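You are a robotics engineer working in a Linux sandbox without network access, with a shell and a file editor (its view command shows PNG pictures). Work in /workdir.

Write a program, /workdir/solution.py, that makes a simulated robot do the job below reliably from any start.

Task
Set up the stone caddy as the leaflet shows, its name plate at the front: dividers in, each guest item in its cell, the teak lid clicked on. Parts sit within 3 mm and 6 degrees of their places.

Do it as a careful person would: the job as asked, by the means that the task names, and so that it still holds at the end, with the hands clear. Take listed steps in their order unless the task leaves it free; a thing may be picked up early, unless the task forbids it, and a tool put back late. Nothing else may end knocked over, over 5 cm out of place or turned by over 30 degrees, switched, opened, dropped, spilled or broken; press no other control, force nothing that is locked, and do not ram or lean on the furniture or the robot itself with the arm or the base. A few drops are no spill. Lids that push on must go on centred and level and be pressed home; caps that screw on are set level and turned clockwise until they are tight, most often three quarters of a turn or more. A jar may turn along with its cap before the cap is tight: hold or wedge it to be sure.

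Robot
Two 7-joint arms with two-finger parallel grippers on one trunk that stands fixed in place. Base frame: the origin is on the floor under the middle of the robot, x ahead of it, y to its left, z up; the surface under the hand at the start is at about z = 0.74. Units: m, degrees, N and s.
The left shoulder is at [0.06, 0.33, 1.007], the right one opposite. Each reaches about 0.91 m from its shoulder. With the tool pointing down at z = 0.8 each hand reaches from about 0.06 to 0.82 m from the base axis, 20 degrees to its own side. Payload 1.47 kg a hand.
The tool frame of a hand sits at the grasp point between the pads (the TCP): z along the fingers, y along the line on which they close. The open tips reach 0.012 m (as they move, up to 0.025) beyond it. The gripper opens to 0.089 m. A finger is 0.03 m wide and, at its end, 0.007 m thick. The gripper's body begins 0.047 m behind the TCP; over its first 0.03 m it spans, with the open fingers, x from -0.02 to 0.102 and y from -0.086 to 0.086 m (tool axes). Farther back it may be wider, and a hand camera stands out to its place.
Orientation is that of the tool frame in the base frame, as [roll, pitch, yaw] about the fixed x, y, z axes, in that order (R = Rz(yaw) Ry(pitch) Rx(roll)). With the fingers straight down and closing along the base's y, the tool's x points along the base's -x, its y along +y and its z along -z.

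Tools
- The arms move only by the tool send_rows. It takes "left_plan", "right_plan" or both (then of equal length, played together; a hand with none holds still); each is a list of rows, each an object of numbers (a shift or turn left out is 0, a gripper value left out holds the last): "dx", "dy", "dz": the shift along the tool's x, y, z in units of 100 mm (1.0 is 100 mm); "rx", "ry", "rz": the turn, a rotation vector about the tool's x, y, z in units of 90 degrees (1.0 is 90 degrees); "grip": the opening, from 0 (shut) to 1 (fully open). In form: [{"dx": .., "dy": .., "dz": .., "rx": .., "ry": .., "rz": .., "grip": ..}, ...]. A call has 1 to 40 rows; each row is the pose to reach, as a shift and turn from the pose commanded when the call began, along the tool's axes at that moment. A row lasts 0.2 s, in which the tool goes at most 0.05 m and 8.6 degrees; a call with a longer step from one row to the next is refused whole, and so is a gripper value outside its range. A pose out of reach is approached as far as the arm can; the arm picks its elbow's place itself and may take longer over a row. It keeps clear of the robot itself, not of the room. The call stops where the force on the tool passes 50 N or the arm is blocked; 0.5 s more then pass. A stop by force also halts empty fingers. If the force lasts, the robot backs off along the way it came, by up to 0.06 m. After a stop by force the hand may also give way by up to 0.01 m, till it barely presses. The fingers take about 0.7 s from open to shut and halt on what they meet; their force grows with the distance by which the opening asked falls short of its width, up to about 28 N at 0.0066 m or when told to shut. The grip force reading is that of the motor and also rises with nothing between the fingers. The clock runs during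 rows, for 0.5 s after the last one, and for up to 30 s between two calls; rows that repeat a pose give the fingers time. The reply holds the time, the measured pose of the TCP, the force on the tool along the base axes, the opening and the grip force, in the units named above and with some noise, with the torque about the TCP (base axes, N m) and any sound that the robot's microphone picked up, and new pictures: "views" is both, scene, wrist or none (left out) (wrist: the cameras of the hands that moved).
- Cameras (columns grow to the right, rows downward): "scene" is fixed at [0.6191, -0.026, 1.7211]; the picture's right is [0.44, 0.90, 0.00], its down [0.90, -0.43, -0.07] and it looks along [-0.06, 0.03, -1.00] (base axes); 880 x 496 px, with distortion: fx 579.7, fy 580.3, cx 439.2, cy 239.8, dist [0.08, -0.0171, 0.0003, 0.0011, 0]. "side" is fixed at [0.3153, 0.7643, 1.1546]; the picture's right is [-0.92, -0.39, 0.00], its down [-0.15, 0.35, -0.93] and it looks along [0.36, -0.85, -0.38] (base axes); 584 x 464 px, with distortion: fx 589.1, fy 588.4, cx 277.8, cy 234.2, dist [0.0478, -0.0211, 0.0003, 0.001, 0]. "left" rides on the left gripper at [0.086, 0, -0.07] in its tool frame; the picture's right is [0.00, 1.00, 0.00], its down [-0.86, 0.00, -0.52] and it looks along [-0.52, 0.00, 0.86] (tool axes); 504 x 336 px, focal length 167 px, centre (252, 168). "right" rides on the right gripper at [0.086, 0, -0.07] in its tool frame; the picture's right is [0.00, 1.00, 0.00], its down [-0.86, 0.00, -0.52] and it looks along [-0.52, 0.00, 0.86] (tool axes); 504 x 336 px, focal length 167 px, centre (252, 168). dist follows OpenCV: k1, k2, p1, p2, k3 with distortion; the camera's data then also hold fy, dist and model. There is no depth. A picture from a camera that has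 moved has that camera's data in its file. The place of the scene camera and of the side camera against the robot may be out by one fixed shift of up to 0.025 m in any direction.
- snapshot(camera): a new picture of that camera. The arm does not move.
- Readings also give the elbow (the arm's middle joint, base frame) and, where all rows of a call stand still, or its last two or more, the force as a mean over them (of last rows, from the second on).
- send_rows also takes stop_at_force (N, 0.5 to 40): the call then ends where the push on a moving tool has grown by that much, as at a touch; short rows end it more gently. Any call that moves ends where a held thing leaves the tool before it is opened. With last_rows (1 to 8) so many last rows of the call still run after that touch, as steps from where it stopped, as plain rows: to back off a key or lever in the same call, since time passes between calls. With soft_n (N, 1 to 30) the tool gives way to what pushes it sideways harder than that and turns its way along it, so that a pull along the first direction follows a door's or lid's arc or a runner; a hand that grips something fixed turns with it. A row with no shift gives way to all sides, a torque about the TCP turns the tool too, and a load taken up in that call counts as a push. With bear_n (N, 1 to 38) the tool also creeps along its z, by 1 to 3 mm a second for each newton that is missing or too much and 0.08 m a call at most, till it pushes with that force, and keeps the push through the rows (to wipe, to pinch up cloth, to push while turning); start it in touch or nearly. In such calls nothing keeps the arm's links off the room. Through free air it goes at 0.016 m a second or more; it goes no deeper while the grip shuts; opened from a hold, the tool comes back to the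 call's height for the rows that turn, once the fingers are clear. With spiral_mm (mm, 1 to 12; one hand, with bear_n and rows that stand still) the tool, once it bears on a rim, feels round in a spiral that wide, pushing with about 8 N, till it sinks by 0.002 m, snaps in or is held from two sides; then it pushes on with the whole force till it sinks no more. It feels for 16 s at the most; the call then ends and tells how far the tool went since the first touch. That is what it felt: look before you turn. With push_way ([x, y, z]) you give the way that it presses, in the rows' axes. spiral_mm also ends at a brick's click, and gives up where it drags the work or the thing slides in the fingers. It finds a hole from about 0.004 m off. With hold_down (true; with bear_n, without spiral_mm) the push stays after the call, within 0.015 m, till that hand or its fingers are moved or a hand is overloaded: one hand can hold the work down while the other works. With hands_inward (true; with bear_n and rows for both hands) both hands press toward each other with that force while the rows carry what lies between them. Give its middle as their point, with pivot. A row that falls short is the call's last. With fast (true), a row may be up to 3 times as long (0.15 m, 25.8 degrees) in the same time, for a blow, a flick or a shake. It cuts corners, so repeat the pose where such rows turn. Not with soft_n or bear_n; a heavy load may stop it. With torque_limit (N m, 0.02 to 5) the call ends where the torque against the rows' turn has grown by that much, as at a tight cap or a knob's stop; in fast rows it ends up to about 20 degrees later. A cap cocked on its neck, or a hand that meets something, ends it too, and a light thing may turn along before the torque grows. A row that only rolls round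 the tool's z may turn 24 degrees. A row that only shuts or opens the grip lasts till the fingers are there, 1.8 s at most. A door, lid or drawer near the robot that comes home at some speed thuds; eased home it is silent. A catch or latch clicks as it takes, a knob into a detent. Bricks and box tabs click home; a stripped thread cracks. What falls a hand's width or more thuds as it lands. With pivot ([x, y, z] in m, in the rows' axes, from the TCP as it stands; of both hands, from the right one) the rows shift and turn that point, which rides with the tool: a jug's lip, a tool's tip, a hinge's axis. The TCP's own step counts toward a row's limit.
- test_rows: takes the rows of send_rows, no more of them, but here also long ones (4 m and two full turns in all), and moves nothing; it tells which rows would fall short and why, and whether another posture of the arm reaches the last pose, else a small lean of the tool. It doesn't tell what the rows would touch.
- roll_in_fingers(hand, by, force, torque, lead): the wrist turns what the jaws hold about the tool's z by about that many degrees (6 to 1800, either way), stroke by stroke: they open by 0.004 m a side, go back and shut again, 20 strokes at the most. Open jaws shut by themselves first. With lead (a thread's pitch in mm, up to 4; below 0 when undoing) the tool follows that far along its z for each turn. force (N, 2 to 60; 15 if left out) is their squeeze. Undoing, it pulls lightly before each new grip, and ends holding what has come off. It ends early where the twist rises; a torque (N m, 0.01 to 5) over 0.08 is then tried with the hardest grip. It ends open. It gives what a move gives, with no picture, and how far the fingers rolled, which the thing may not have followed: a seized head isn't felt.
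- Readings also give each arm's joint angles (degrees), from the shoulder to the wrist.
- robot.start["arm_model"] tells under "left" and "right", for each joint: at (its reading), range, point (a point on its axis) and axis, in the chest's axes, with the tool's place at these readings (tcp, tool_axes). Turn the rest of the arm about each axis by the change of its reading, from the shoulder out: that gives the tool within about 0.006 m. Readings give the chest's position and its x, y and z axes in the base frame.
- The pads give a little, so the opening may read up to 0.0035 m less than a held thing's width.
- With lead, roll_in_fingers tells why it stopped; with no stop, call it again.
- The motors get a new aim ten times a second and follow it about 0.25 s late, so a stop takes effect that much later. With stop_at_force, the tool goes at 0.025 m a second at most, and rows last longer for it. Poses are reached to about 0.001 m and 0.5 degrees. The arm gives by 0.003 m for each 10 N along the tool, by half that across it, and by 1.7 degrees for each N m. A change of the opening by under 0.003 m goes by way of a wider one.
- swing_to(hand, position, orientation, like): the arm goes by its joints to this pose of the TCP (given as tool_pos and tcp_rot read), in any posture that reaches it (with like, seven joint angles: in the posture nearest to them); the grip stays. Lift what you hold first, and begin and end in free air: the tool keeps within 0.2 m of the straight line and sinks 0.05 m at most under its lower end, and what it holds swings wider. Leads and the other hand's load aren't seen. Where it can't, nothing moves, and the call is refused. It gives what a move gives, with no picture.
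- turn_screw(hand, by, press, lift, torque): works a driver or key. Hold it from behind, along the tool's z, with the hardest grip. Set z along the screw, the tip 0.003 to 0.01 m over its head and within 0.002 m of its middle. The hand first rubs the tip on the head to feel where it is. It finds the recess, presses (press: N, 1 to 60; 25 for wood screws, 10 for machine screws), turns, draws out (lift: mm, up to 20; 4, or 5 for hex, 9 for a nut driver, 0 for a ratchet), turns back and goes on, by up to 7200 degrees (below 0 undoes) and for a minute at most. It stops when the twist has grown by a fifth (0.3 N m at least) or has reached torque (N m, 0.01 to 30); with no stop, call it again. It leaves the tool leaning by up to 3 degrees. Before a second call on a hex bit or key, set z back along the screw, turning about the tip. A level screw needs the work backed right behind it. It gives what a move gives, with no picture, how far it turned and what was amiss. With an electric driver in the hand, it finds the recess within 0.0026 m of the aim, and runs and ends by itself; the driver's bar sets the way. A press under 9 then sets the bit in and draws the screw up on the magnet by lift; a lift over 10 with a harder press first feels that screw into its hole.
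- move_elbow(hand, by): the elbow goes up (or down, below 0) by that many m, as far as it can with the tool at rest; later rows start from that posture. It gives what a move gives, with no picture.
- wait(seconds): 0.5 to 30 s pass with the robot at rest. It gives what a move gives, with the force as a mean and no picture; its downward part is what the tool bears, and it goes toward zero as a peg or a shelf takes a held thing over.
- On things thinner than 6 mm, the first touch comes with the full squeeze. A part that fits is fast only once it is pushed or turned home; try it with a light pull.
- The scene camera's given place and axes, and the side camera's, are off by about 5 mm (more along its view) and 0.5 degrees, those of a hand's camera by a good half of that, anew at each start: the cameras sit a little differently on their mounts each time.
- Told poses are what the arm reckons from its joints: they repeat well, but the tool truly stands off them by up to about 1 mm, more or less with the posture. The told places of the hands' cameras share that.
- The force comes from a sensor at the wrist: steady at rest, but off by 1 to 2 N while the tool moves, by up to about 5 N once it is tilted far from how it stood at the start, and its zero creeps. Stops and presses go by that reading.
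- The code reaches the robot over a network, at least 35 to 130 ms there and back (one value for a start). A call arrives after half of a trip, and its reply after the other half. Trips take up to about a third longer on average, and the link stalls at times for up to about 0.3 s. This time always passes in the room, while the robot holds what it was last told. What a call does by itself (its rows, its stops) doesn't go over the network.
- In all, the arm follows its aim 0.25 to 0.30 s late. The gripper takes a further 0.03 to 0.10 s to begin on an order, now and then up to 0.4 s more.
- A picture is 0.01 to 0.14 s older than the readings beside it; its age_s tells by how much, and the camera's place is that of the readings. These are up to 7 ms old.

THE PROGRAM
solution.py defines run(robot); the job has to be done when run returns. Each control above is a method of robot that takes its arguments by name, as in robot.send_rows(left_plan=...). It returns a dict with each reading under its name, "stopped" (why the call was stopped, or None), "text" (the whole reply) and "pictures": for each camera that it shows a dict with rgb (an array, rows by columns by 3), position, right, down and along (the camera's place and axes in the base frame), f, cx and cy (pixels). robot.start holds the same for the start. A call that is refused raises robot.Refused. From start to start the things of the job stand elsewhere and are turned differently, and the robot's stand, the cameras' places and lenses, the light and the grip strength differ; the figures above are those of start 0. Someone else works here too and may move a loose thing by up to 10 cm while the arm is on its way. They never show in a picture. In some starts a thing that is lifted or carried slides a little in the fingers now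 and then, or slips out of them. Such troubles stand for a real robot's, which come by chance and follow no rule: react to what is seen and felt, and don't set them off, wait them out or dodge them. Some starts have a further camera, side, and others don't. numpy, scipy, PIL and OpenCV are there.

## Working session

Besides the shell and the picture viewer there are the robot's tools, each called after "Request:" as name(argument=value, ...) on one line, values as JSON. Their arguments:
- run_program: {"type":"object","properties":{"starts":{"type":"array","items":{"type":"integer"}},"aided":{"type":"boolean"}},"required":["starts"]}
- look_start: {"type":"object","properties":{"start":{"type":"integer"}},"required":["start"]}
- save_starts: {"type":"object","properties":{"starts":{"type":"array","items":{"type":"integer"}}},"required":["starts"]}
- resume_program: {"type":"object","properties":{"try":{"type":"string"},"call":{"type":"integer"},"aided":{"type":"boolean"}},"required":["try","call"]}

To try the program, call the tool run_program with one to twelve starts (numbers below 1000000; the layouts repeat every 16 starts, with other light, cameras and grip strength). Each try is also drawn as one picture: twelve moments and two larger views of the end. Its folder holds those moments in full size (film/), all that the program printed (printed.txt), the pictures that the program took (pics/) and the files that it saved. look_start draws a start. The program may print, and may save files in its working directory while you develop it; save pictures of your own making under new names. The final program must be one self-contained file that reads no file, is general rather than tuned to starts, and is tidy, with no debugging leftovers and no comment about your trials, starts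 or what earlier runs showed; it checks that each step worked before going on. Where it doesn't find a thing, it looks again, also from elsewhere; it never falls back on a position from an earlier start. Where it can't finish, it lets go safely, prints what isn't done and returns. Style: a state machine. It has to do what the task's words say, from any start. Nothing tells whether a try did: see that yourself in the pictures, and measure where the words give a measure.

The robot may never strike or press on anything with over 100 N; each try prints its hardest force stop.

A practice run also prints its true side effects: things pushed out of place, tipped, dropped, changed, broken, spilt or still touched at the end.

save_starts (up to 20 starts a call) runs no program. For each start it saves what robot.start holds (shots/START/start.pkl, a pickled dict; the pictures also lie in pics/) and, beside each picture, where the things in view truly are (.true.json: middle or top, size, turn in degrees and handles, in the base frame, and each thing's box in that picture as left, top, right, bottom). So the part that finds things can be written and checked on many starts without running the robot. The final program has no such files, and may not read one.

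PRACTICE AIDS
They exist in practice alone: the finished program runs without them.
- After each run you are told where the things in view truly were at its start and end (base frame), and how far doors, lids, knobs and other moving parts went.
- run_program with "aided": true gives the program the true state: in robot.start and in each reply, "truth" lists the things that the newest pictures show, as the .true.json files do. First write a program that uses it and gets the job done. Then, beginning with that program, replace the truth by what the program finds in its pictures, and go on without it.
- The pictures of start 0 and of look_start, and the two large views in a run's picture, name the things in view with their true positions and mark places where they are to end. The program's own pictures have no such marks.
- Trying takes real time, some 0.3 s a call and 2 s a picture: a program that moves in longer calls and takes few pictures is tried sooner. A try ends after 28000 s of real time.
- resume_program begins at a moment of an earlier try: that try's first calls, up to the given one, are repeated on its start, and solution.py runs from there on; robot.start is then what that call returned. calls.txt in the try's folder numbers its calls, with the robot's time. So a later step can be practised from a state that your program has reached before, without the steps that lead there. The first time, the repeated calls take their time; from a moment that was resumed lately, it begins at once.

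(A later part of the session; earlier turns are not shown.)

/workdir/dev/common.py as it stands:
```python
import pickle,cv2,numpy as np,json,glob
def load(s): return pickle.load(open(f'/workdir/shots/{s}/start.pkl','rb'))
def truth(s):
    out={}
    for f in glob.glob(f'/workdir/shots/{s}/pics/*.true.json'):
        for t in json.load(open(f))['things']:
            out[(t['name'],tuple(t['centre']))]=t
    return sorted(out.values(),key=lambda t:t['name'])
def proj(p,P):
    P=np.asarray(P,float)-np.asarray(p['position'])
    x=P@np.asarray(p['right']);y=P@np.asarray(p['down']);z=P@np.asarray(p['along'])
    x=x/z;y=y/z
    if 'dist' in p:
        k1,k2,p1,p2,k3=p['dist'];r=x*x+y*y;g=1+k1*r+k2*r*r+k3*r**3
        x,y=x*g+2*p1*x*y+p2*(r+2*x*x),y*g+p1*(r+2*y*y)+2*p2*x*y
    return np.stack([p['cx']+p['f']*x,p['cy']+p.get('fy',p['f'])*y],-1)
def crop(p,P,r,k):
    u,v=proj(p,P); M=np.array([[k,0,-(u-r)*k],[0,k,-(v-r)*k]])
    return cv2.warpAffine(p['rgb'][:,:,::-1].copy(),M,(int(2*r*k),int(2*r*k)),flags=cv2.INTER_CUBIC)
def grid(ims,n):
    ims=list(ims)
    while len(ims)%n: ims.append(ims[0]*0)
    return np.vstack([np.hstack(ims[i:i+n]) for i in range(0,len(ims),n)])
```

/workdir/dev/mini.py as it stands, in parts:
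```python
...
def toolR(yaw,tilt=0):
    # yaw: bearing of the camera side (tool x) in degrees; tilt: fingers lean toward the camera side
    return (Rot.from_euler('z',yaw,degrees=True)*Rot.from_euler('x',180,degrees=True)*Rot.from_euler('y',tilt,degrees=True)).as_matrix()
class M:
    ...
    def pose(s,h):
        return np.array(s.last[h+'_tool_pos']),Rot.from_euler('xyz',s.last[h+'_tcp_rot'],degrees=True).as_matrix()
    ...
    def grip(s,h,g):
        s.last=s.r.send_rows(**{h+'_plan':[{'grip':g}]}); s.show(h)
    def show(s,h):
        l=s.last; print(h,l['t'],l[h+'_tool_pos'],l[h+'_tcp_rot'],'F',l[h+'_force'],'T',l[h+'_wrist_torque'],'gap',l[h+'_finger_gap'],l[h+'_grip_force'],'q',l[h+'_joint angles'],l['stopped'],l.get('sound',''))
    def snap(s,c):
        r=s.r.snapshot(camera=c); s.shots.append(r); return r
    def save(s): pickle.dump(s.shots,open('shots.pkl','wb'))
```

```bash
cd /workdir/runs/005_start0; cut -c1-170 printed.txt
```

```text
left 3.1 [0.5495, 0.2005, 0.8998] [179.8, 0.1, -89.8] F [0.2, 0.0, 0.0] T [0.0, 0.01, -0.01] gap 0.0887 0.1 q [30.8, 11.6, -16.9, 114.6, 4.0, 54.5, -77.9] None 
left 4.2 [0.5491, 0.2001, 0.8999] [179.9, 0.1, -90.0] F [-0.1, 0.2, 0.1] T [-0.04, -0.01, -0.01] gap 0.0887 0.1 q [30.8, 11.5, -16.8, 114.7, 4.0, 54.4, -78.0] None 
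left 5.3 [0.5491, 0.2001, 0.8999] [179.9, 0.1, -90.0] F [-0.1, 0.2, 0.1] T [-0.03, 0.0, -0.01] gap 0.0887 0.0 q [30.8, 11.5, -16.8, 114.7, 4.0, 54.4, -78.0] None 
left 6.4 [0.5491, 0.2001, 0.8999] [179.9, 0.1, -90.0] F [-0.1, 0.2, 0.1] T [-0.04, 0.0, -0.01] gap 0.0887 0.1 q [30.8, 11.5, -16.8, 114.7, 4.0, 54.4, -78.0] None 
[ 0.  -0.3 -0. ] (0, 0, 0) -> 7.2 [0.5504, 0.1999, 0.8998] [179.9, 0.1, -90.0] [0.0, 0.0, 0.0] [-0.01, 0.0, 0.01] None
[ 0.  -0.3 -0. ] (0, 0, 0) -> 8.1 [0.5503, 0.1999, 0.8998] [179.9, 0.1, -90.0] [0.0, 0.1, 0.1] [-0.02, 0.01, 0.0] None
[ 0.  -0.3 -0. ] (0, 0, 0) -> 8.9 [0.5503, 0.1999, 0.8998] [179.9, 0.1, -90.0] [0.0, 0.0, -0.1] [0.01, 0.0, 0.0] None
[ 0.  -0.3 -0. ] (0, 0, 0) -> 9.8 [0.5516, 0.2003, 0.8999] [179.9, 0.1, -90.0] [0.0, -0.2, 0.0] [0.03, 0.0, -0.01] None
[ 0.  -0.3 -0. ] (0, 0, 0) -> 10.6 [0.5515, 0.2002, 0.8998] [179.9, 0.1, -90.0] [-0.1, -0.1, -0.1] [0.02, 0.0, -0.01] None
[-0.   0.3  0. ] (0, 0, 0) -> 11.5 [0.5516, 0.2002, 0.8998] [179.9, 0.1, -90.0] [0.1, -0.3, 0.0] [0.04, 0.03, -0.01] None
[-0.   0.3  0. ] (0, 0, 0) -> 12.3 [0.5515, 0.2002, 0.8998] [179.9, 0.1, -90.0] [0.0, -0.3, 0.0] [0.05, 0.01, -0.01] None
[-0.   0.3  0. ] (0, 0, 0) -> 13.1 [0.5501, 0.1998, 0.9] [179.9, 0.1, -90.0] [0.0, 0.0, 0.2] [0.0, 0.01, 0.0] None
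[-0.   0.3  0. ] (0, 0, 0) -> 14.0 [0.5502, 0.1999, 0.9] [179.9, 0.1, -90.0] [0.0, 0.1, 0.0] [-0.03, 0.01, 0.0] None
[-0.   0.3  0. ] (0, 0, 0) -> 14.8 [0.5502, 0.1999, 0.9] [179.9, 0.1, -90.0] [0.2, 0.1, 0.0] [-0.01, 0.05, 0.0] None
[-0.3 -0.   0. ] (0, 0, 0) -> 15.7 [0.5502, 0.1999, 0.9] [179.9, 0.1, -90.0] [0.1, 0.0, -0.1] [0.0, 0.02, 0.0] None
[-0.3 -0.   0. ] (0, 0, 0) -> 16.6 [0.5502, 0.1999, 0.9] [179.9, 0.1, -90.0] [0.2, 0.1, 0.0] [-0.02, 0.04, 0.0] None
[-0.3 -0.   0. ] (0, 0, 0) -> 17.5 [0.5498, 0.2013, 0.8998] [179.9, 0.1, -90.0] [0.2, 0.2, -0.2] [-0.03, 0.04, 0.0] None
[-0.3 -0.   0. ] (0, 0, 0) -> 18.3 [0.5498, 0.2011, 0.8998] [179.9, 0.1, -90.0] [0.0, -0.1, 0.0] [0.01, 0.0, 0.0] None
[0. 0. 0.] (0, 0, 0.2) -> 19.1 [0.5498, 0.2012, 0.8998] [179.9, 0.1, -90.0] [0.0, 0.1, 0.0] [-0.01, 0.0, 0.0] None
[0. 0. 0.] (0, 0, 0.2) -> 20.0 [0.5498, 0.2011, 0.8998] [179.9, 0.1, -89.5] [0.3, 0.1, 0.1] [-0.01, 0.04, -0.01] None
[0. 0. 0.] (0, 0, 0.2) -> 20.8 [0.5498, 0.2011, 0.8998] [179.9, 0.1, -89.5] [0.1, 0.1, 0.1] [-0.01, 0.03, -0.01] None
[0. 0. 0.] (0, 0, 0.2) -> 21.7 [0.5498, 0.2011, 0.8998] [179.9, 0.1, -89.5] [0.2, 0.2, 0.2] [-0.02, 0.04, -0.01] None
[0. 0. 0.] (0.2, 0, 0) -> 22.5 [0.5498, 0.2011, 0.8998] [179.9, 0.1, -89.5] [0.1, 0.2, 0.2] [-0.03, 0.02, -0.01] None
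[0. 0. 0.] (0.2, 0, 0) -> 23.5 [0.5499, 0.2015, 0.8998] [180.0, 0.4, -89.1] [0.0, 0.4, 0.3] [-0.03, 0.01, 0.0] None
[0. 0. 0.] (0.2, 0, 0) -> 24.3 [0.55, 0.2014, 0.8997] [-180.0, 0.3, -89.1] [0.0, 0.1, 0.1] [0.0, 0.01, 0.0] None
[0. 0. 0.] (0.2, 0, 0) -> 25.2 [0.55, 0.2012, 0.8997] [-179.8, 0.8, -89.1] [0.0, 0.1, 0.1] [0.0, 0.01, -0.01] None
[ 0.56  0.14 40.  ] (0, 0, 0) -> 27.5 [0.5502, 0.2013, 0.8601] [-179.8, 0.8, -89.1] [0.2, 0.0, 0.3] [0.0, 0.03, 0.0] None
[ -0.56  -0.14 -40.  ] (0, 0, 0) -> 29.8 [0.5499, 0.201, 0.9] [-179.7, 0.8, -89.1] [0.0, 0.2, -0.1] [-0.03, 0.0, -0.01] None
[ 0.56  0.21 40.  ] (0, 0, 0) -> 32.6 [0.5496, 0.2016, 0.8601] [-179.8, 0.8, -89.1] [0.0, 0.1, 0.0] [-0.04, 0.01, -0.01] None
[ -0.56  -0.14 -40.  ] (0, 0, 0) -> 35.4 [0.5497, 0.2014, 0.8999] [-179.8, 0.8, -89.1] [0.0, 0.0, -0.2] [0.0, 0.01, 0.0] None
touch table
left 37.0 [0.4795, 0.2001, 0.8001] [179.6, 0.1, -90.3] F [0.2, -0.1, 0.2] T [0.02, 0.03, -0.01] gap 0.0 22.9 q [30.3, 11.1, -12.9, 134.5, 4.3, 35.2, -76.3] None 
[ 0.09 -0.35 50.  ] (0, 0, 0) -> 40.8 [0.4794, 0.1993, 0.7644] [179.5, 0.1, -90.3] [0.0, 0.4, 0.5] [-0.05, 0.03, 0.0] stopped in row 16 (left hand): the force on the tool
left 41.9 [0.48, 0.2003, 0.7644] [179.6, 0.1, -90.3] F [0.1, 0.4, 0.4] T [-0.07, 0.02, -0.01] gap 0.0 22.4 q [32.5, 16.7, -14.8, 134.8, 8.6, 29.7, -79.4] None 
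left 43.0 [0.48, 0.2002, 0.7644] [179.6, 0.1, -90.3] F [0.1, 0.3, 0.3] T [-0.04, 0.02, -0.01] gap 0.0 23.1 q [32.5, 16.7, -14.7, 134.8, 8.6, 29.7, -79.4] None 
[ 0.   -0.01  1.  ] (0, 0, 0) -> 43.9 [0.48, 0.2002, 0.7643] [179.6, 0.0, -90.3] [-0.7, 0.4, 2.9] [-0.03, 0.02, -0.02] None
[-0.   -0.01  1.  ] (0, 0, 0) -> 44.7 [0.4801, 0.2002, 0.7643] [179.6, 0.0, -90.3] [-1.8, 1.0, 5.3] [-0.04, 0.04, -0.03] None
[-0.   -0.01  1.  ] (0, 0, 0) -> 45.6 [0.4801, 0.2002, 0.7643] [179.6, 0.0, -90.3] [-2.8, 1.2, 7.7] [-0.02, 0.07, -0.02] None
[-0.   -0.01  1.  ] (0, 0, 0) -> 46.4 [0.4801, 0.2002, 0.7643] [179.6, 0.0, -90.3] [-4.0, 1.5, 10.2] [0.0, 0.08, -0.02] None
[-0.   -0.01  1.  ] (0, 0, 0) -> 47.2 [0.4801, 0.2002, 0.7643] [179.6, 0.0, -90.3] [-4.9, 1.9, 12.4] [-0.01, 0.11, -0.02] None
[-0.   -0.01  1.  ] (0, 0, 0) -> 48.1 [0.4801, 0.2002, 0.7643] [179.6, 0.0, -90.3] [-5.9, 2.3, 14.7] [0.01, 0.14, -0.03] None
[-0.   -0.01  1.  ] (0, 0, 0) -> 48.9 [0.4801, 0.2002, 0.7643] [179.6, 0.0, -90.3] [-6.9, 2.7, 17.0] [-0.01, 0.16, -0.02] None
[-0.   -0.01  1.  ] (0, 0, 0) -> 49.8 [0.4801, 0.2002, 0.7643] [179.6, 0.0, -90.3] [-7.9, 2.8, 19.5] [0.04, 0.19, -0.03] None
[-0.01 -1.   -0.01] (0, 0, 0) -> 50.6 [0.4802, 0.2002, 0.7643] [179.4, 0.0, -90.3] [-9.6, 3.6, 20.2] [0.01, 0.23, -0.03] None
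[-0.01 -1.   -0.01] (0, 0, 0) -> 51.5 [0.4804, 0.2002, 0.7643] [179.3, 0.0, -90.3] [-11.3, 2.7, 20.7] [0.01, 0.28, -0.02] None
[-0.01 -1.   -0.01] (0, 0, 0) -> 52.3 [0.4813, 0.2, 0.7644] [179.3, 0.0, -90.3] [-11.3, 2.8, 20.6] [-0.05, 0.25, -0.08] None
[-0.01 -1.   -0.01] (0, 0, 0) -> 53.2 [0.4819, 0.1997, 0.7642] [179.3, 0.0, -90.3] [-11.6, 3.1, 20.8] [-0.05, 0.27, -0.04] None
[-0.01 -1.   -0.01] (0, 0, 0) -> 54.0 [0.4831, 0.1997, 0.7642] [179.3, 0.0, -90.3] [-10.9, 2.8, 20.2] [-0.05, 0.27, -0.05] None
[-0.01 -1.   -0.01] (0, 0, 0) -> 54.9 [0.4841, 0.1993, 0.7643] [179.3, 0.0, -90.3] [-11.1, 2.5, 20.1] [0.04, 0.22, -0.01] None
[ -0.     0.61 -50.  ] (0, 0, 0) -> 56.1 [0.4852, 0.2, 0.8059] [179.6, 0.1, -90.2] [0.0, 0.2, -0.1] [-0.03, 0.01, -0.02] None
[ 0.1  -0.42 60.  ] (0, 0, 0) -> 59.9 [0.486, 0.1998, 0.7644] [179.6, 0.1, -90.3] [0.1, 0.0, 0.2] [-0.02, 0.0, 0.0] stopped in row 16 (left hand): the force on the tool c
[0. 0. 0.] (0, 0, 0) -> 61.6 [0.486, 0.1997, 0.7643] [179.6, 0.0, -90.3] [-4.0, 1.8, 9.9] [-0.03, 0.1, -0.02] None
t: 61.6
left_tool_pos: [0.486, 0.1997, 0.7643]
left_tcp_rot: [179.6, 0.0, -90.3]
left_force: [-4.0, 1.8, 9.9]
left_mean force: [-4.01, 1.53, 9.84]
left_wrist_torque: [-0.03, 0.1, -0.02]
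left_finger_ga
[   0.      1.05 -150.  ] (0, 0, 0) -> 63.0 [0.4843, 0.2002, 0.9096] [179.9, 0.0, -90.2] [-0.1, 0.2, 0.0] [-0.02, -0.02, 0.0] None
caddy floor, rim
left 64.7 [0.6265, 0.1243, 0.8308] [179.7, 0.0, -89.9] F [0.5, 0.2, 0.3] T [-0.05, 0.08, 0.0] gap 0.0 22.5 q [30.3, 34.6, -12.8, 92.7, 9.1, 54.0, -75.6] None 
[ 0.   -0.37 70.  ] (0, 0, 0) -> 70.1 [0.6257, 0.1247, 0.7783] [179.7, 0.0, -89.8] [-0.1, 0.2, 0.6] [0.01, 0.02, 0.0] stopped in row 24 (left hand): the force on the tool
[0. 0. 0.] (0, 0, 0) -> 71.8 [0.6258, 0.1246, 0.7782] [179.8, 0.0, -89.8] [-1.8, 0.5, 4.0] [0.05, 0.03, 0.02] None
[ -0.     0.17 -50.  ] (0, 0, 0) -> 73.4 [0.6258, 0.1247, 0.8267] [179.8, -0.1, -89.8] [-0.1, 0.1, -0.2] [0.0, 0.0, -0.01] None
left 75.5 [0.5945, 0.0875, 0.83] [-180.0, -0.1, -38.9] F [0.3, 0.5, 0.1] T [-0.07, 0.05, 0.01] gap 0.0 22.5 q [40.8, 32.4, -19.5, 97.8, 13.1, 52.0, -22.9] None 
[-0.09  0.   50.  ] (0, 0, 0) -> 79.6 [0.5938, 0.0872, 0.8043] [180.0, 0.0, -39.1] [-0.2, 0.2, 0.8] [0.01, 0.0, 0.0] stopped in row 18 (left hand): the force on the tool 
[0. 0. 0.] (0, 0, 0) -> 81.3 [0.5939, 0.0872, 0.8043] [180.0, 0.0, -39.1] [-1.6, 0.8, 3.9] [0.01, 0.04, -0.01] None
[   0.    0. -100.] (0, 0, 0) -> 82.7 [0.5939, 0.0875, 0.9018] [180.0, 0.0, -39.1] [0.0, 0.2, -0.1] [-0.03, 0.01, -0.01] None
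left 84.9 [0.4798, 0.1991, 0.901] [-180.0, 0.1, -90.0] F [0.3, 0.0, 0.3] T [0.0, 0.05, 0.0] gap 0.0 22.5 q [37.1, -1.0, -19.7, 129.5, -0.5, 51.4, -72.3] None 
left 86.3 [0.4809, 0.2008, 0.7993] [179.9, 0.1, -90.0] F [-0.1, 0.1, 0.2] T [0.0, 0.0, -0.01] gap 0.0 23.3 q [35.3, 11.4, -18.0, 134.6, 6.1, 34.8, -77.3] None 
[ 0.09 -0.09 50.  ] (0, 0, 0) -> 90.1 [0.481, 0.2006, 0.7644] [-180.0, 0.1, -90.0] [0.1, 0.2, 0.3] [-0.03, 0.01, 0.01] stopped in row 16 (left hand): the force on the too
[0. 0. 0.] (0, 0, 0) -> 91.8 [0.4811, 0.2007, 0.7643] [-180.0, 0.0, -90.0] [-1.0, 0.4, 3.0] [-0.01, 0.02, 0.0] None
[   0.   -0. -200.] (0, 0, 0) -> 93.4 [0.4804, 0.2008, 0.9633] [-179.9, 0.0, -89.9] [0.4, 0.1, 0.2] [-0.02, 0.08, -0.01] None
```

```bash
cd /workdir; cat >> dev/mini.py <<'E'
SH={'left':np.array([0.06,0.33,1.007]),'right':np.array([0.06,-0.33,1.007])}
def wrap(a): return (a+180)%360-180
def az(h,p): return np.degrees(np.arctan2(p[1]-SH[h][1],p[0]-SH[h][0]))
def travel(m,h,p,yaw,tilt=0,grip=None,hold=2,**k):
    p0,R0=m.pose(h); p=np.array(p,float)
    y0=np.degrees(np.arctan2(R0[1,1],R0[0,1]))+90
    t0=np.degrees(np.arctan2(R0[2,0],-R0[2,2]))
    r0=wrap(y0-az(h,p0)); q7=m.last[h+'_joint angles'][6]*(1 if h=='left' else -1)
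    r0=q7+wrap(r0-q7)
    dy=wrap(yaw-az(h,p))+az(h,p)-r0-az(h,p0)
    n=int(max(1,np.ceil(np.linalg.norm(p-p0)/0.045),np.ceil(np.hypot(dy,tilt-t0)/8)))
    poses=[(p0+(p-p0)*i/n,toolR(y0+dy*i/n,t0+(tilt-t0)*i/n)) for i in list(range(1,n+1))+[n]*hold]
    while poses:
        rows=[]
        for a,R in poses[:40]:
            d=R0.T@(a-p0)*10; w=Rot.from_matrix(R0.T@R).as_rotvec()/(np.pi/2)
            r=dict(zip(('dx','dy','dz','rx','ry','rz'),map(float,[*d,*w])))
            if grip is not None: r['grip']=grip
            rows.append(r)
        m.last=m.r.send_rows(**{h+'_plan':rows},**k)
        if m.last['stopped']: print(m.last['stopped']); break
        p0,R0=poses[:40][-1]; poses=poses[40:]
    m.show(h)
def shot(m,h,tag):
    r=m.snap(h); r['tag']=tag; r['state']={k:v for k,v in m.last.items() if k not in('pictures','text')}
E
cat > dev/e4.py <<'E'
def run(robot):
    m=M(robot); T={t['name']:t for t in robot.start['truth']}
    travel(m,'right',[0.27,-0.42,1.0],-60+130); travel(m,'left',[0.27,0.42,1.0],60-130); shot(m,'scene','scene'); shot(m,'side','side')
    print([t for t in m.shots[-1]['truth'] if t['name'] in('leaflet','soap box')])
    c=T['stone caddy']['centre']
    for h in ('left',):
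        for yaw,z,t in ((-129,.84,0),(-84,.87,0),(-39,.84,0),(6,.88,10),(51,.84,0),(100,.86,0),(51,.92,0),(-39,.92,20)):
            travel(m,h,[c[0],c[1],0.9],yaw,t,hold=0); travel(m,h,[c[0],c[1],z],yaw,t); shot(m,h,'caddy')
    h='left'
    for g in (0,.057,.13,.3,.42,.6,.8,1):
        m.grip(h,g); shot(m,h,'grip')
    c=T['divider stand']['centre']
    for yaw,z,d in ((-86,.83,0),(-130,.84,0),(-150,.84,-.03),(-40,.84,0),(4,.83,0.02),(50,.83,0),(94,.83,0),(140,.83,-.04)):
        travel(m,h,[c[0]+d,c[1],0.88],yaw,hold=0); travel(m,h,[c[0]+d,c[1],z],yaw); shot(m,h,'stand')
    c=T['guest shampoo bottle']['centre']
    for yaw,z in ((90,.87),(0,.87),(-90,.87),(-170,.87)):
        travel(m,h,[c[0],c[1],0.9],yaw,hold=0); travel(m,h,[c[0],c[1],z],yaw); shot(m,h,'yellow')
    travel(m,h,[c[0],c[1],0.835],-170); shot(m,h,'yellow')
    travel(m,h,[c[0],c[1],0.95],-170)
    travel(m,'left',[0.27,0.42,1.0],60-130)
    h='right'
    for n,z in (('cotton jar',.81),('teak lid',.775),('shower cap box',.82)):
        c=T[n]['centre']
        for yaw in (-60,10,80,150):
            travel(m,h,[c[0],c[1],0.9],yaw,hold=0); travel(m,h,[c[0],c[1],0.85],yaw); shot(m,h,n)
            if n!='teak lid' or yaw==150: travel(m,h,[c[0],c[1],z],yaw); shot(m,h,n)
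            travel(m,h,[c[0],c[1],0.9],yaw,hold=0)
    for yaw,z in ((150,.86),(90,.88),(30,.86),(-40,.88)):
        travel(m,h,[0.57,0.09,z],yaw); shot(m,h,'caddy')
    m.save()
E
cat dev/mini.py dev/e4.py > solution.py
```

```text
(no output)
```

Request:
run_program(starts=[0], aided=true)

```text
start 0: the program ran to its end; ended at 193 s after 158 calls; force stops 0; side effects: none; picture: runs/006_start0/film.png
truly, at the start (base frame, m): stone caddy middle [0.625, 0.125, 0.76], turned -39.0 degrees; long divider middle [0.543, 0.318, 0.766], turned -86.0 degrees; short divider middle [0.587, 0.321, 0.766], turned -86.0 degrees; short divider middle [0.632, 0.325, 0.766], turned -86.0 degrees; guest shampoo bottle middle [0.452, 0.104, 0.786], turned -179.0 degrees; guest body lotion bottle middle [0.439, -0.028, 0.786], turned -90.0 degrees; guest shower gel bottle middle [0.673, -0.151, 0.786], turned 167.0 degrees; bath salts box middle [0.778, -0.168, 0.769], turned -146.0 degrees; shower cap box middle [0.627, -0.283, 0.769], turned 92.0 degrees; cotton jar middle [0.595, -0.037, 0.766], turned -38.0 degrees; teak lid middle [0.521, -0.047, 0.747], turned 37.0 degrees; divider stand middle [0.587, 0.321, 0.748], turned -86.0 degrees
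truly, at the end (base frame, m): stone caddy middle [0.625, 0.125, 0.76], turned -39.0 degrees; long divider middle [0.543, 0.318, 0.766], turned -86.0 degrees; short divider middle [0.587, 0.321, 0.766], turned -86.0 degrees; short divider middle [0.632, 0.325, 0.766], turned -86.0 degrees; guest shampoo bottle middle [0.452, 0.104, 0.786], turned -179.0 degrees; guest body lotion bottle middle [0.439, -0.028, 0.786], turned -90.0 degrees; guest shower gel bottle middle [0.673, -0.151, 0.786], turned 167.0 degrees; bath salts box middle [0.778, -0.168, 0.769], turned -146.0 degrees; shower cap box middle [0.627, -0.283, 0.769], turned 92.0 degrees; cotton jar middle [0.585, 0.037, 0.766], turned -38.0 degrees; teak lid middle [0.521, -0.047, 0.747], turned 37.0 degrees; divider stand middle [0.587, 0.321, 0.748], turned -86.0 degrees; leaflet middle [0.85, 0.149, 0.873], turned -92.0 degrees
0.2832, 0.85] [179.8, -0.2, 9.7] F [0.2, -0.4, -0.1] T [0.07, 0.03, 0.0] gap 0.0887 0.1 q [-129.1, -40.8, 123.1, 100.3, 38.6, 60.6, -29.3] None 
right 167.0 [0.6269, -0.2836, 0.8205] [-179.9, 0.2, 10.3] F [0.3, 0.2, 0.3] T [-0.02, 0.06, 0.0] gap 0.0887 0.2 q [-130.7, -43.5, 125.4, 100.7, 41.2, 58.4, -31.3] None 
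right 168.2 [0.6269, -0.282, 0.899] [179.7, -0.1, 10.2] F [0.1, -0.1, -0.5] T [0.03, 0.03, 0.01] gap 0.0887 0.0 q [-127.7, -37.0, 120.3, 97.4, 34.3, 66.0, -27.1] None 
right 170.6 [0.627, -0.2836, 0.9007] [-179.7, 0.1, 79.6] F [0.1, -0.1, 0.0] T [0.02, 0.02, 0.0] gap 0.0887 0.1 q [-135.8, -31.0, 131.8, 97.4, 25.4, 63.5, -91.3] None 
right 172.1 [0.6278, -0.2823, 0.8501] [179.9, -0.3, 80.1] F [0.3, 0.3, 0.2] T [-0.04, 0.05, 0.0] gap 0.0887 0.0 q [-137.9, -34.2, 135.5, 100.9, 28.5, 56.6, -93.7] None 
right 173.4 [0.6259, -0.2834, 0.8196] [-180.0, 0.2, 80.1] F [0.3, 0.2, 0.1] T [-0.02, 0.06, 0.0] gap 0.0887 0.2 q [-138.4, -37.1, 136.7, 102.1, 30.8, 53.4, -95.1] None 
right 174.6 [0.6282, -0.2825, 0.9004] [179.9, 0.0, 80.1] F [0.1, 0.6, 0.3] T [-0.07, 0.02, 0.01] gap 0.0887 0.0 q [-136.5, -30.5, 132.9, 97.7, 24.7, 62.7, -91.2] None 
right 177.1 [0.6265, -0.283, 0.8999] [-179.9, -0.1, 149.8] F [0.0, 0.0, 0.2] T [0.03, 0.01, 0.0] gap 0.0887 0.1 q [-145.7, -26.3, 145.1, 98.5, 16.9, 60.7, -156.1] None 
right 178.5 [0.6272, -0.2835, 0.8505] [180.0, 0.0, 150.1] F [0.0, -0.2, 0.3] T [0.03, 0.0, 0.0] gap 0.0887 0.1 q [-146.0, -30.5, 145.7, 101.4, 20.5, 54.4, -158.8] None 
right 179.8 [0.6268, -0.2829, 0.8195] [180.0, 0.0, 150.1] F [-0.1, 0.1, 0.2] T [0.0, -0.01, 0.0] gap 0.0887 0.1 q [-147.7, -33.0, 148.3, 102.7, 21.7, 50.5, -159.4] None 
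right 181.0 [0.6261, -0.2837, 0.8996] [179.8, 0.1, 149.6] F [-0.5, -0.4, -0.5] T [0.08, -0.07, 0.0] gap 0.0887 0.0 q [-144.2, -26.5, 143.2, 99.0, 18.0, 60.3, -156.7] None 
right 183.9 [0.5684, 0.0906, 0.8603] [-180.0, 0.1, 150.0] F [0.4, 0.1, -0.1] T [0.0, 0.07, 0.0] gap 0.0887 0.0 q [-122.0, -47.5, 150.8, 70.4, 22.8, 67.7, -121.8] None 
right 186.6 [0.5709, 0.0899, 0.8801] [180.0, 0.0, 90.4] F [0.3, -0.2, 0.3] T [0.04, 0.04, 0.0] gap 0.0887 0.1 q [-116.9, -49.8, 140.2, 67.8, 30.8, 72.6, -65.7] None 
right 189.4 [0.5699, 0.0899, 0.8606] [180.0, 0.0, 29.7] F [0.3, 0.1, 0.2] T [0.0, 0.05, 0.0] gap 0.0887 0.0 q [-112.2, -54.3, 131.4, 69.0, 39.6, 73.0, -8.9] None 
right 192.3 [0.5705, 0.0901, 0.8795] [-180.0, 0.2, -39.9] F [0.0, -0.4, 0.2] T [0.06, 0.0, -0.01] gap 0.0887 0.1 q [-109.0, -57.7, 121.6, 66.4, 47.3, 79.0, 58.2] None
```

```bash
cd /workdir/runs/006_start0; sed -n 3p printed.txt; grep -E "^(left|right)" printed.txt | awk '{print $1,$2,$3,$4,$5,$8,$21,$22,$23,$24,$25,$26,$27,$28,$29}' | awk 'NR<=4 || NR%4==0' | cut -c1-130; cd /workdir/dev; python3 -c "
from common import *
S=pickle.load(open('/workdir/runs/006_start0/shots.pkl','rb'))
for i,s in enumerate(S):
    print(i,s['tag'],[t['centre'][:2] for t in s['truth'] if 'jar' in t['name']],end='; ')
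from scipy.spatial.transform import Rotation as Rot
print()
for s in range(0,16,3):
    d=load(s)
    for h in ('left','right'):
        p=d['pictures'][h];R=Rot.from_euler('xyz',d[h+'_tcp_rot'],degrees=True).as_matrix()
        print(s,h,np.round(R.T@(p['position']-d[h+'_tool_pos']),4),np.round(R.T@p['along'],4))
cv2.imwrite('out/a.png',S[0]['pictures']['scene']['rgb'][:,:,::-1])
"
```

```text
[]
right 3.9 [0.2697, -0.4192, 0.9993] 70.1] [-150.3, 66.2, 146.7, 149.5, -30.1, 92.3, -56.6] None 
left 7.8 [0.2697, 0.42, 1.0002] -70.0] [-2.2, -53.9, -14.9, 151.3, -12.0, 82.0, -79.4] None 
left 10.9 [0.6251, 0.1248, 0.8999] -129.2] [22.2, 28.7, -2.6, 89.3, 1.0, 62.1, -109.8] None 
left 12.3 [0.6253, 0.1258, 0.8394] -128.7] [21.4, 32.6, -1.9, 93.6, 1.4, 53.6, -109.7] None 
left 19.1 [0.6251, 0.1251, 0.8404] -39.1] [33.3, 33.7, -16.3, 93.2, 10.7, 54.6, -25.7] None 
left 25.7 [0.6245, 0.1249, 0.8398] 50.9] [44.9, 36.7, -31.2, 92.8, 21.9, 56.5, 57.5] None 
left 32.5 [0.6248, 0.1252, 0.9202] 51.1] [45.4, 31.5, -33.2, 87.1, 18.2, 66.9, 60.0] None 
left 39.8 [0.6251, 0.1248, 0.9196] -39.0] [32.3, 16.4, -14.8, 111.2, 18.7, 35.2, -33.8] None 
left 44.6 [0.6251, 0.1249, 0.9196] -39.0] [32.3, 16.4, -14.8, 111.2, 18.7, 35.2, -33.8] None 
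left 50.5 [0.5876, 0.3212, 0.8301] -85.6] [17.2, 21.7, -17.3, 113.7, 8.2, 45.8, -90.2] None 
left 56.4 [0.5571, 0.3217, 0.8404] -150.2] [7.6, 15.0, -6.9, 120.4, 2.6, 44.9, -151.0] None 
left 64.6 [0.607, 0.3216, 0.8301] 3.7] [25.9, 26.9, -27.6, 108.2, 15.9, 48.9, -6.1] None 
left 71.4 [0.5864, 0.3212, 0.8291] 93.9] [41.6, 28.5, -44.5, 112.6, 26.1, 49.6, 77.0] None 
left 78.2 [0.4528, 0.1045, 0.8701] 89.7] [79.4, 6.8, -50.2, 128.8, 7.4, 47.2, 113.9] None 
left 87.0 [0.4519, 0.1037, 0.8704] -89.5] [68.5, 5.4, -38.9, 128.9, 4.6, 46.9, -62.9] None 
left 94.4 [0.4522, 0.105, 0.9507] -170.2] [60.3, -2.6, -30.1, 122.4, -1.3, 59.9, -139.3] None 
right 105.0 [0.5949, -0.0367, 0.8097] -59.9] [-128.9, -40.6, 151.8, 91.0, 22.2, 54.1, 75.4] None 
right 111.6 [0.5951, -0.0366, 0.8106] 10.0] [-127.8, -41.1, 150.2, 90.7, 23.8, 54.6, 4.5] None 
right 118.0 [0.5954, -0.0368, 0.8102] 79.8] [-127.2, -41.4, 149.3, 90.6, 24.4, 54.9, -65.6] None 
right 124.6 [0.5955, -0.0373, 0.8095] 150.1] [-129.3, -40.6, 152.2, 91.0, 22.0, 53.9, -134.6] None 
right 134.7 [0.5215, -0.0466, 0.9004] -60.2] [-90.1, -41.0, 107.1, 103.3, 42.1, 68.9, 64.2] None 
right 142.3 [0.5211, -0.0474, 0.8986] 80.2] [-105.5, -24.8, 130.9, 105.7, 21.6, 59.5, -63.4] None 
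right 148.8 [0.5212, -0.0469, 0.8503] 149.7] [-115.9, -25.6, 143.9, 108.9, 18.8, 51.5, -130.9] None 
right 159.2 [0.6271, -0.2833, 0.8497] -60.1] [-123.6, -49.0, 112.9, 98.8, 49.0, 67.0, 35.1] None 
right 165.7 [0.6266, -0.2832, 0.85] 9.7] [-129.1, -40.8, 123.1, 100.3, 38.6, 60.6, -29.3] None 
right 172.1 [0.6278, -0.2823, 0.8501] 80.1] [-137.9, -34.2, 135.5, 100.9, 28.5, 56.6, -93.7] None 
right 178.5 [0.6272, -0.2835, 0.8505] 150.1] [-146.0, -30.5, 145.7, 101.4, 20.5, 54.4, -158.8] None 
right 186.6 [0.5709, 0.0899, 0.8801] 90.4] [-116.9, -49.8, 140.2, 67.8, 30.8, 72.6, -65.7] None 
0 scene [[0.595, -0.037]]; 1 side [[0.595, -0.037]]; 2 caddy [[0.595, -0.037]]; 3 caddy [[0.595, -0.037]]; 4 caddy [[0.595, -0.037]]; 5 caddy [[0.595, -0.037]]; 6 caddy [[0.595, -0.037]]; 7 caddy [[0.595, -0.037]]; 8 caddy [[0.595, -0.037]]; 9 caddy [[0.595, -0.037]]; 10 grip [[0.595, -0.037]]; 11 grip [[0.595, -0.037]]; 12 grip [[0.595, -0.037]]; 13 grip [[0.595, -0.037]]; 14 grip [[0.595, -0.037]]; 15 grip [[0.595, -0.037]]; 16 grip [[0.595, -0.037]]; 17 grip [[0.595, -0.037]]; 18 stand [[0.595, -0.037]]; 19 stand [[0.595, -0.037]]; 20 stand [[0.595, -0.037]]; 21 stand [[0.595, -0.037]]; 22 stand [[0.595, -0.037]]; 23 stand [[0.595, -0.037]]; 24 stand [[0.595, -0.037]]; 25 stand [[0.595, -0.037]]; 26 yellow [[0.595, -0.037]]; 27 yellow [[0.595, -0.037]]; 28 yellow [[0.595, -0.037]]; 29 yellow [[0.595, -0.037]]; 30 yellow [[0.595, -0.037]]; 31 cotton jar [[0.585, 0.037]]; 32 cotton jar [[0.585, 0.037]]; 33 cotton jar [[0.585, 0.037]]; 34 cotton jar [[0.585, 0.037]]; 35 cotton jar [[0.585, 0.037]]; 36 cotton jar [[0.585, 0.037]]; 37 cotton jar [[0.585, 0.037]]; 38 cotton jar [[0.585, 0.037]]; 39 teak lid [[0.585, 0.037]]; 40 teak lid [[0.585, 0.037]]; 41 teak lid [[0.585, 0.037]]; 42 teak lid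 [[0.585, 0.037]]; 43 teak lid [[0.585, 0.037]]; 44 shower cap box [[0.585, 0.037]]; 45 shower cap box [[0.585, 0.037]]; 46 shower cap box [[0.585, 0.037]]; 47 shower cap box [[0.585, 0.037]]; 48 shower cap box [[0.585, 0.037]]; 49 shower cap box [[0.585, 0.037]]; 50 shower cap box [[0.585, 0.037]]; 51 shower cap box [[0.585, 0.037]]; 52 caddy [[0.585, 0.037]]; 53 caddy [[0.585, 0.037]]; 54 caddy [[0.585, 0.037]]; 55 caddy [[0.585, 0.037]]; 
0 left [ 0.0869  0.0001 -0.0686] [-5.169e-01  4.000e-04  8.561e-01]
0 right [ 0.0868  0.0008 -0.0692] [-5.171e-01  5.000e-04  8.560e-01]
3 left [ 0.0864 -0.0007 -0.0687] [-5.165e-01 -1.000e-04  8.562e-01]
3 right [ 0.0872 -0.0003 -0.0694] [-5.176e-01  1.000e-04  8.557e-01]
6 left [ 0.0871  0.0001 -0.0686] [-0.516  -0.0014  0.8566]
6 right [ 0.0865  0.001  -0.069 ] [-0.5167 -0.001   0.8562]
9 left [ 0.086   0.0002 -0.0688] [-0.5165 -0.0012  0.8562]
9 right [ 0.0855 -0.0004 -0.0696] [-5.162e-01 -7.000e-04  8.565e-01]
12 left [ 0.0863 -0.0007 -0.0685] [-0.5175 -0.0012  0.8557]
12 right [ 0.0872 -0.0006 -0.0692] [-0.5174 -0.0011  0.8557]
15 left [ 0.0861 -0.0006 -0.0688] [-0.5168  0.001   0.8562]
15 right [ 0.0871 -0.0002 -0.0692] [-0.5158  0.001   0.8568]
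```

View /workdir/dev/out/a.png

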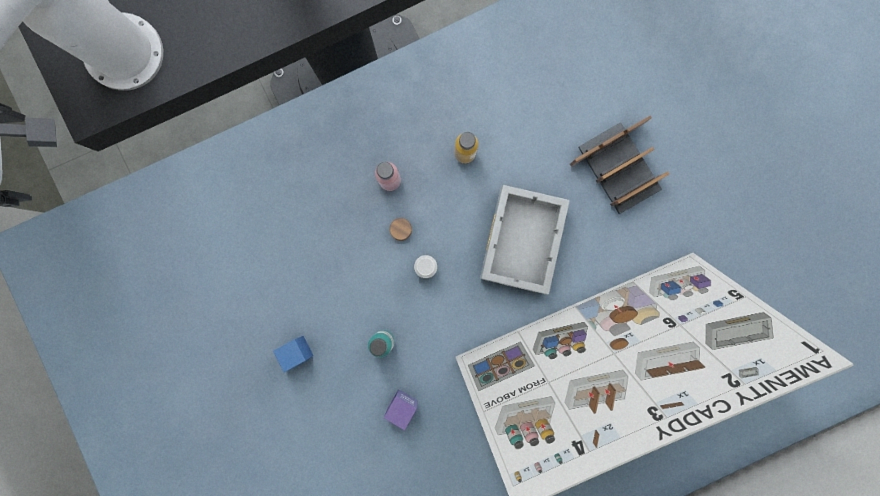

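```bash
cd /workdir/dev; python3 -c "
from common import *
from scipy.spatial.transform import Rotation as Rot
S=pickle.load(open('/workdir/runs/006_start0/shots.pkl','rb'))
def pic(i): return list(S[i]['pictures'].values())[0]
for i in (2,5,9,18,24,28,31,40,50,55):
    d=S[i]['state'];h=list(S[i]['pictures'])[0];p=pic(i);R=Rot.from_euler('xyz',d[h+'_tcp_rot'],degrees=True).as_matrix()
    print(i,h,np.round(R.T@(p['position']-d[h+'_tool_pos']),4),np.round(R.T@p['along'],4))
ims=[crop(pic(30),[0.452,0.104,0.80],45,5),crop(pic(27),[0.452,0.104,0.80],45,5),crop(pic(36),[0.585,0.037,0.775],45,5),crop(pic(43),[0.521,-0.047,0.747],45,5),
crop(pic(34),[0.585,0.037,0.775],45,5),crop(pic(49),[0.627,-0.283,0.775],45,5),crop(pic(22),[0.632,0.325,0.766],75,3),crop(pic(20),[0.543,0.318,0.766],75,3),crop(pic(2),[0.625,0.125,0.77],75,3)]
cv2.imwrite('out/a.png',grid(ims,3))
cv2.imwrite('out/b.png',grid([cv2.resize(pic(i)['rgb'][130:,100:404,::-1],None,fx=2,fy=2,interpolation=cv2.INTER_CUBIC) for i in (10,12,14,17)],2))
"
```

```text
2 left [ 0.0867  0.0003 -0.0686] [-0.5172  0.0012  0.8558]
5 left [ 0.0854 -0.0001 -0.0689] [-0.5164 -0.001   0.8563]
9 left [ 0.0853  0.0003 -0.069 ] [-0.5168  0.      0.8561]
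18 left [ 0.086   0.0009 -0.0688] [-5.177e-01  4.000e-04  8.555e-01]
24 left [ 0.0864 -0.0007 -0.0685] [-5.171e-01  1.000e-04  8.559e-01]
28 left [ 0.0863  0.0006 -0.0687] [-5.179e-01 -1.000e-04  8.555e-01]
31 right [ 0.0851  0.0001 -0.0692] [-5.171e-01 -2.000e-04  8.559e-01]
40 right [ 0.0859 -0.0009 -0.0694] [-5.171e-01 -2.000e-04  8.559e-01]
50 right [ 0.087   0.0005 -0.0693] [-5.169e-01 -3.000e-04  8.561e-01]
55 right [ 0.0852 -0.0005 -0.0694] [-5.169e-01 -3.000e-04  8.561e-01]
```

View /workdir/dev/out/a.png

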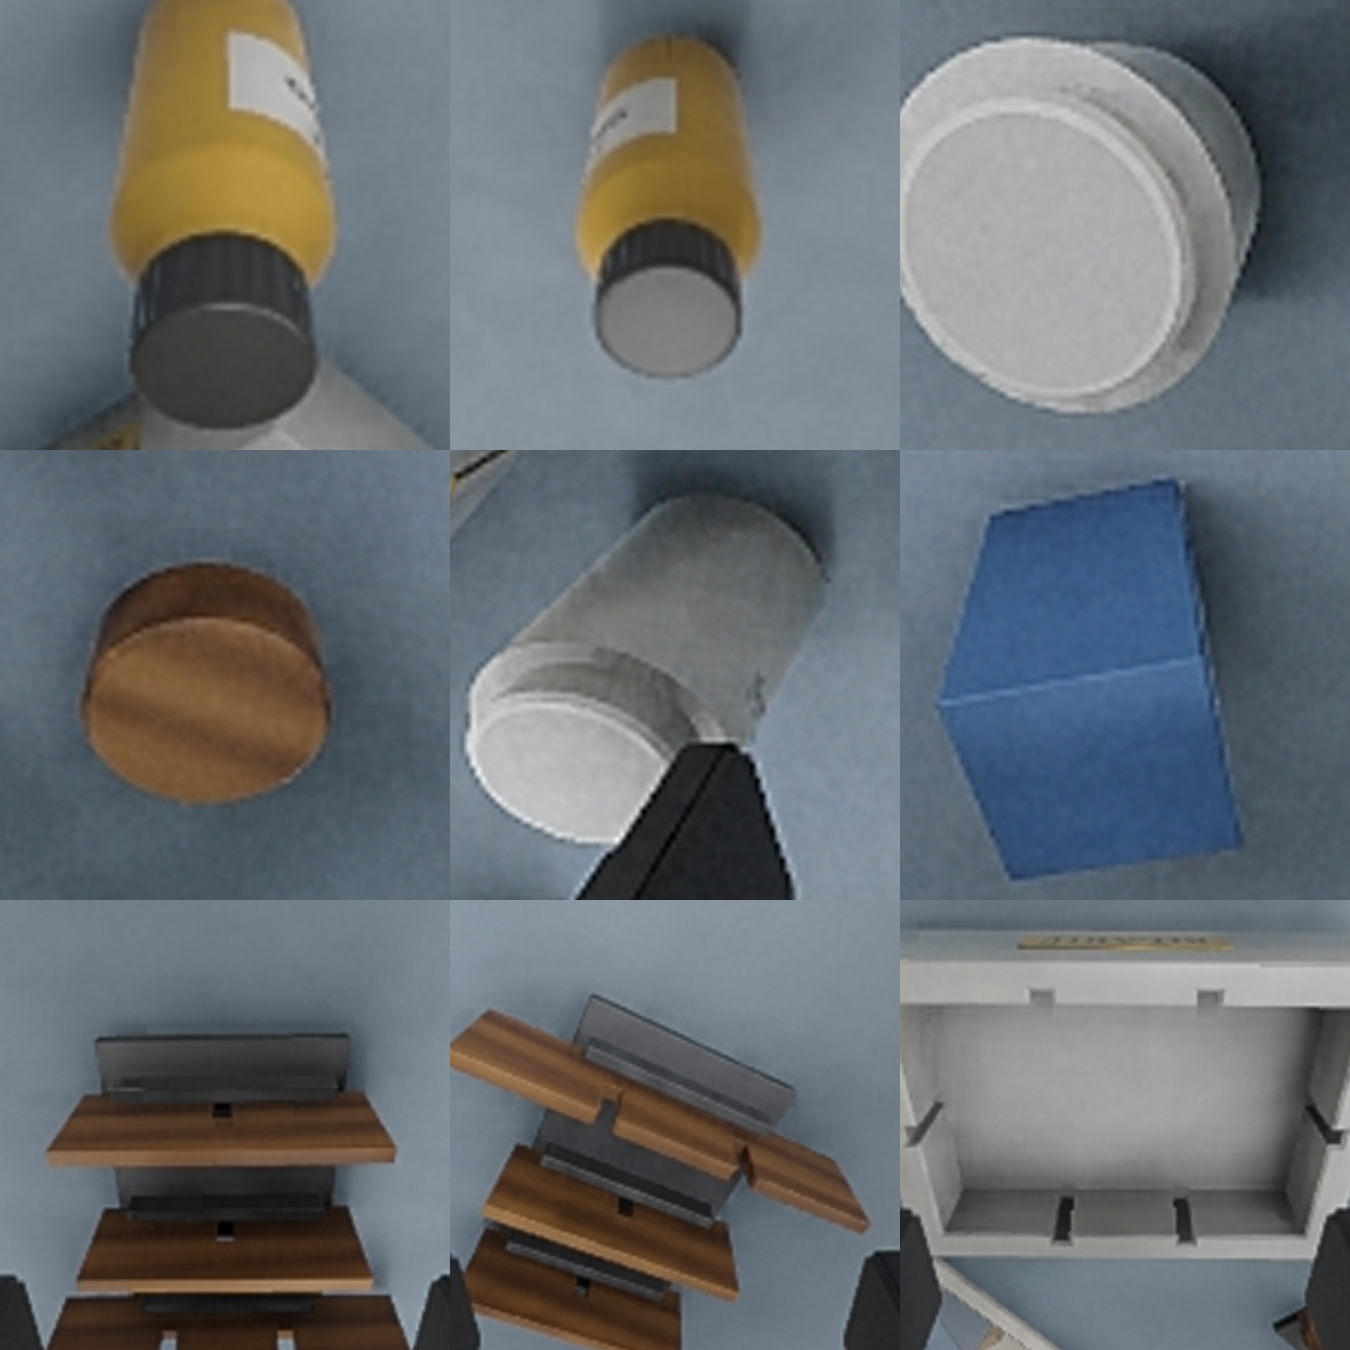

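View /workdir/dev/out/b.png

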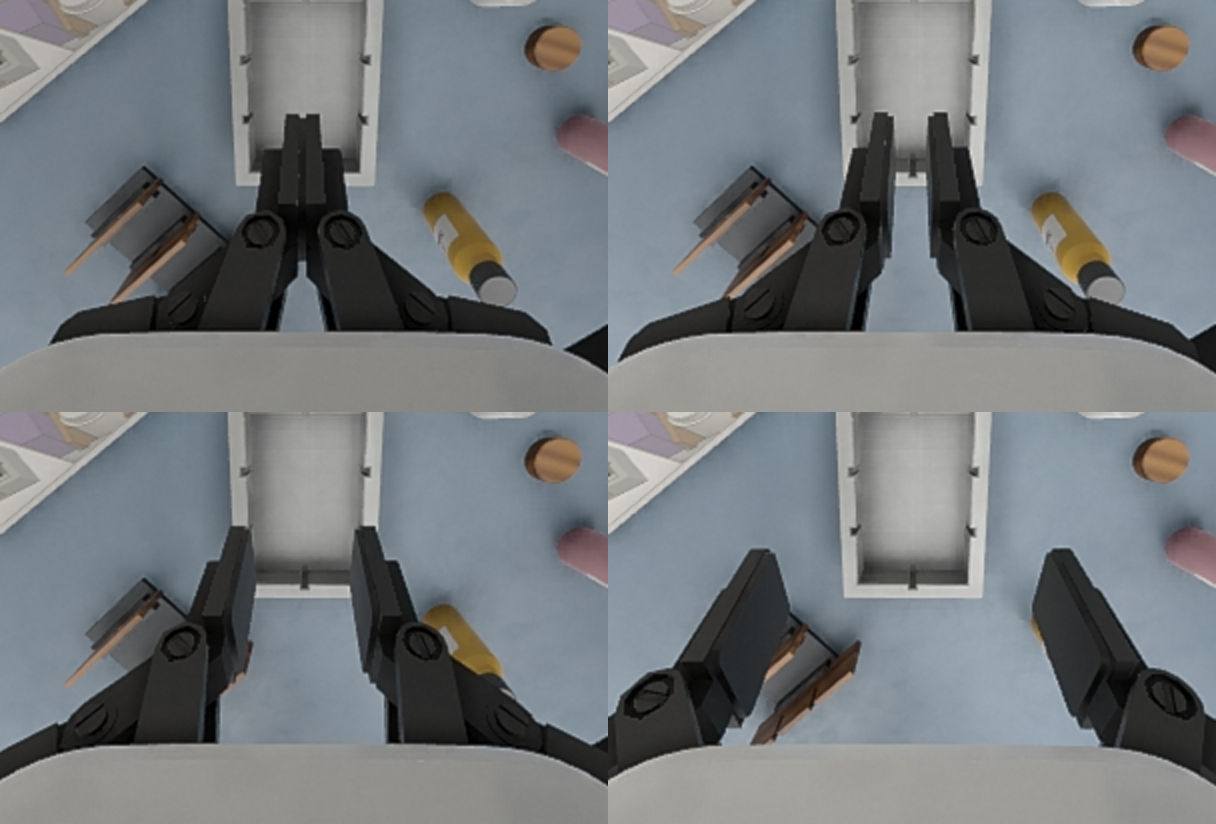

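```bash
cd /workdir/dev; cat > col.py <<'E'
from common import *
def table_colour(rgb):
    px=rgb[::4,::4].reshape(-1,3).astype(np.float32)+4
    L=np.log(px); t=L[:,2]-L[:,0]; v=L[:,2]-L[:,1]
    m=(t>0.18)&(t<0.7)&(v>0.03)&(px[:,1]>60)
    return np.median(L[m]-L[m][:,1:2],0)+np.median(L[m][:,1]),m.mean()
img=np.full((1000,1400,3),30,np.uint8)
cols={'shampoo':(0,220,255),'lotion':(200,150,255),'gel':(150,200,0),'salts':(200,50,150),'cap box':(255,80,0),'jar':(255,255,255),'lid':(0,80,200),'caddy':(120,120,120)}
for s in range(16):
    d=load(s)
    for c,p in d['pictures'].items():
        T=json.load(open(f'/workdir/shots/{s}/pics/000_{c}.true.json'))['things']
        tc,fr=table_colour(p['rgb'])
        if c in('scene','left'): print(s,c,np.round(np.exp(tc)),np.round([tc[0]-tc[1],tc[2]-tc[1]],2),round(fr,2),end=' | ')
        L=np.log(cv2.GaussianBlur(p['rgb'].astype(np.float32),(0,0),0.7)+4)-tc
        for t in T:
            k=[k for k in cols if k in t['name']]
            if not k: continue
            a,b,c2,d2=t['box'];w=(c2-a)*0.25;h=(d2-b)*0.25
            px=L[int(b+h):int(d2-h),int(a+w):int(c2-w)].reshape(-1,3)
            if len(px)==0: continue
            px=px[np.random.choice(len(px),150)]
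            for q in px:
                x=int(700+(q[0]-q[1])*500);y=int(300-(q[2]-q[1])*350)
                if 0<=x<1400 and 0<=y<1000: img[y,x]=cols[k[0]]
    print()
for u in np.arange(-1.2,1.3,0.2):
    cv2.putText(img,'%.1f'%u,(int(700+u*500)-12,990),0,0.4,(0,255,0)); cv2.line(img,(int(700+u*500),0),(int(700+u*500),970),(50,50,50))
for v in np.arange(-1.8,0.9,0.2):
    cv2.putText(img,'%.1f'%v,(0,int(300-v*350)),0,0.4,(0,255,0)); cv2.line(img,(30,int(300-v*350)),(1400,int(300-v*350)),(50,50,50))
cv2.imwrite('out/a.png',cv2.dilate(img,np.ones((2,2))))
E
python3 col.py
```

```text
0 scene [130. 148. 164.] [-0.13  0.1 ] 0.56 | 0 left [134. 150. 162.] [-0.11  0.08] 0.29 | 
1 scene [113. 131. 144.] [-0.15  0.09] 0.4 | 1 left [133. 151. 167.] [-0.13  0.1 ] 0.62 | 
2 scene [ 99. 119. 136.] [-0.19  0.13] 0.43 | Traceback (most recent call last):
  File "/workdir/dev/col.py", line 19, in <module>
    a,b,c2,d2=t['box'];w=(c2-a)*0.25;h=(d2-b)*0.25
              ~^^^^^^^
KeyError: 'box'
```

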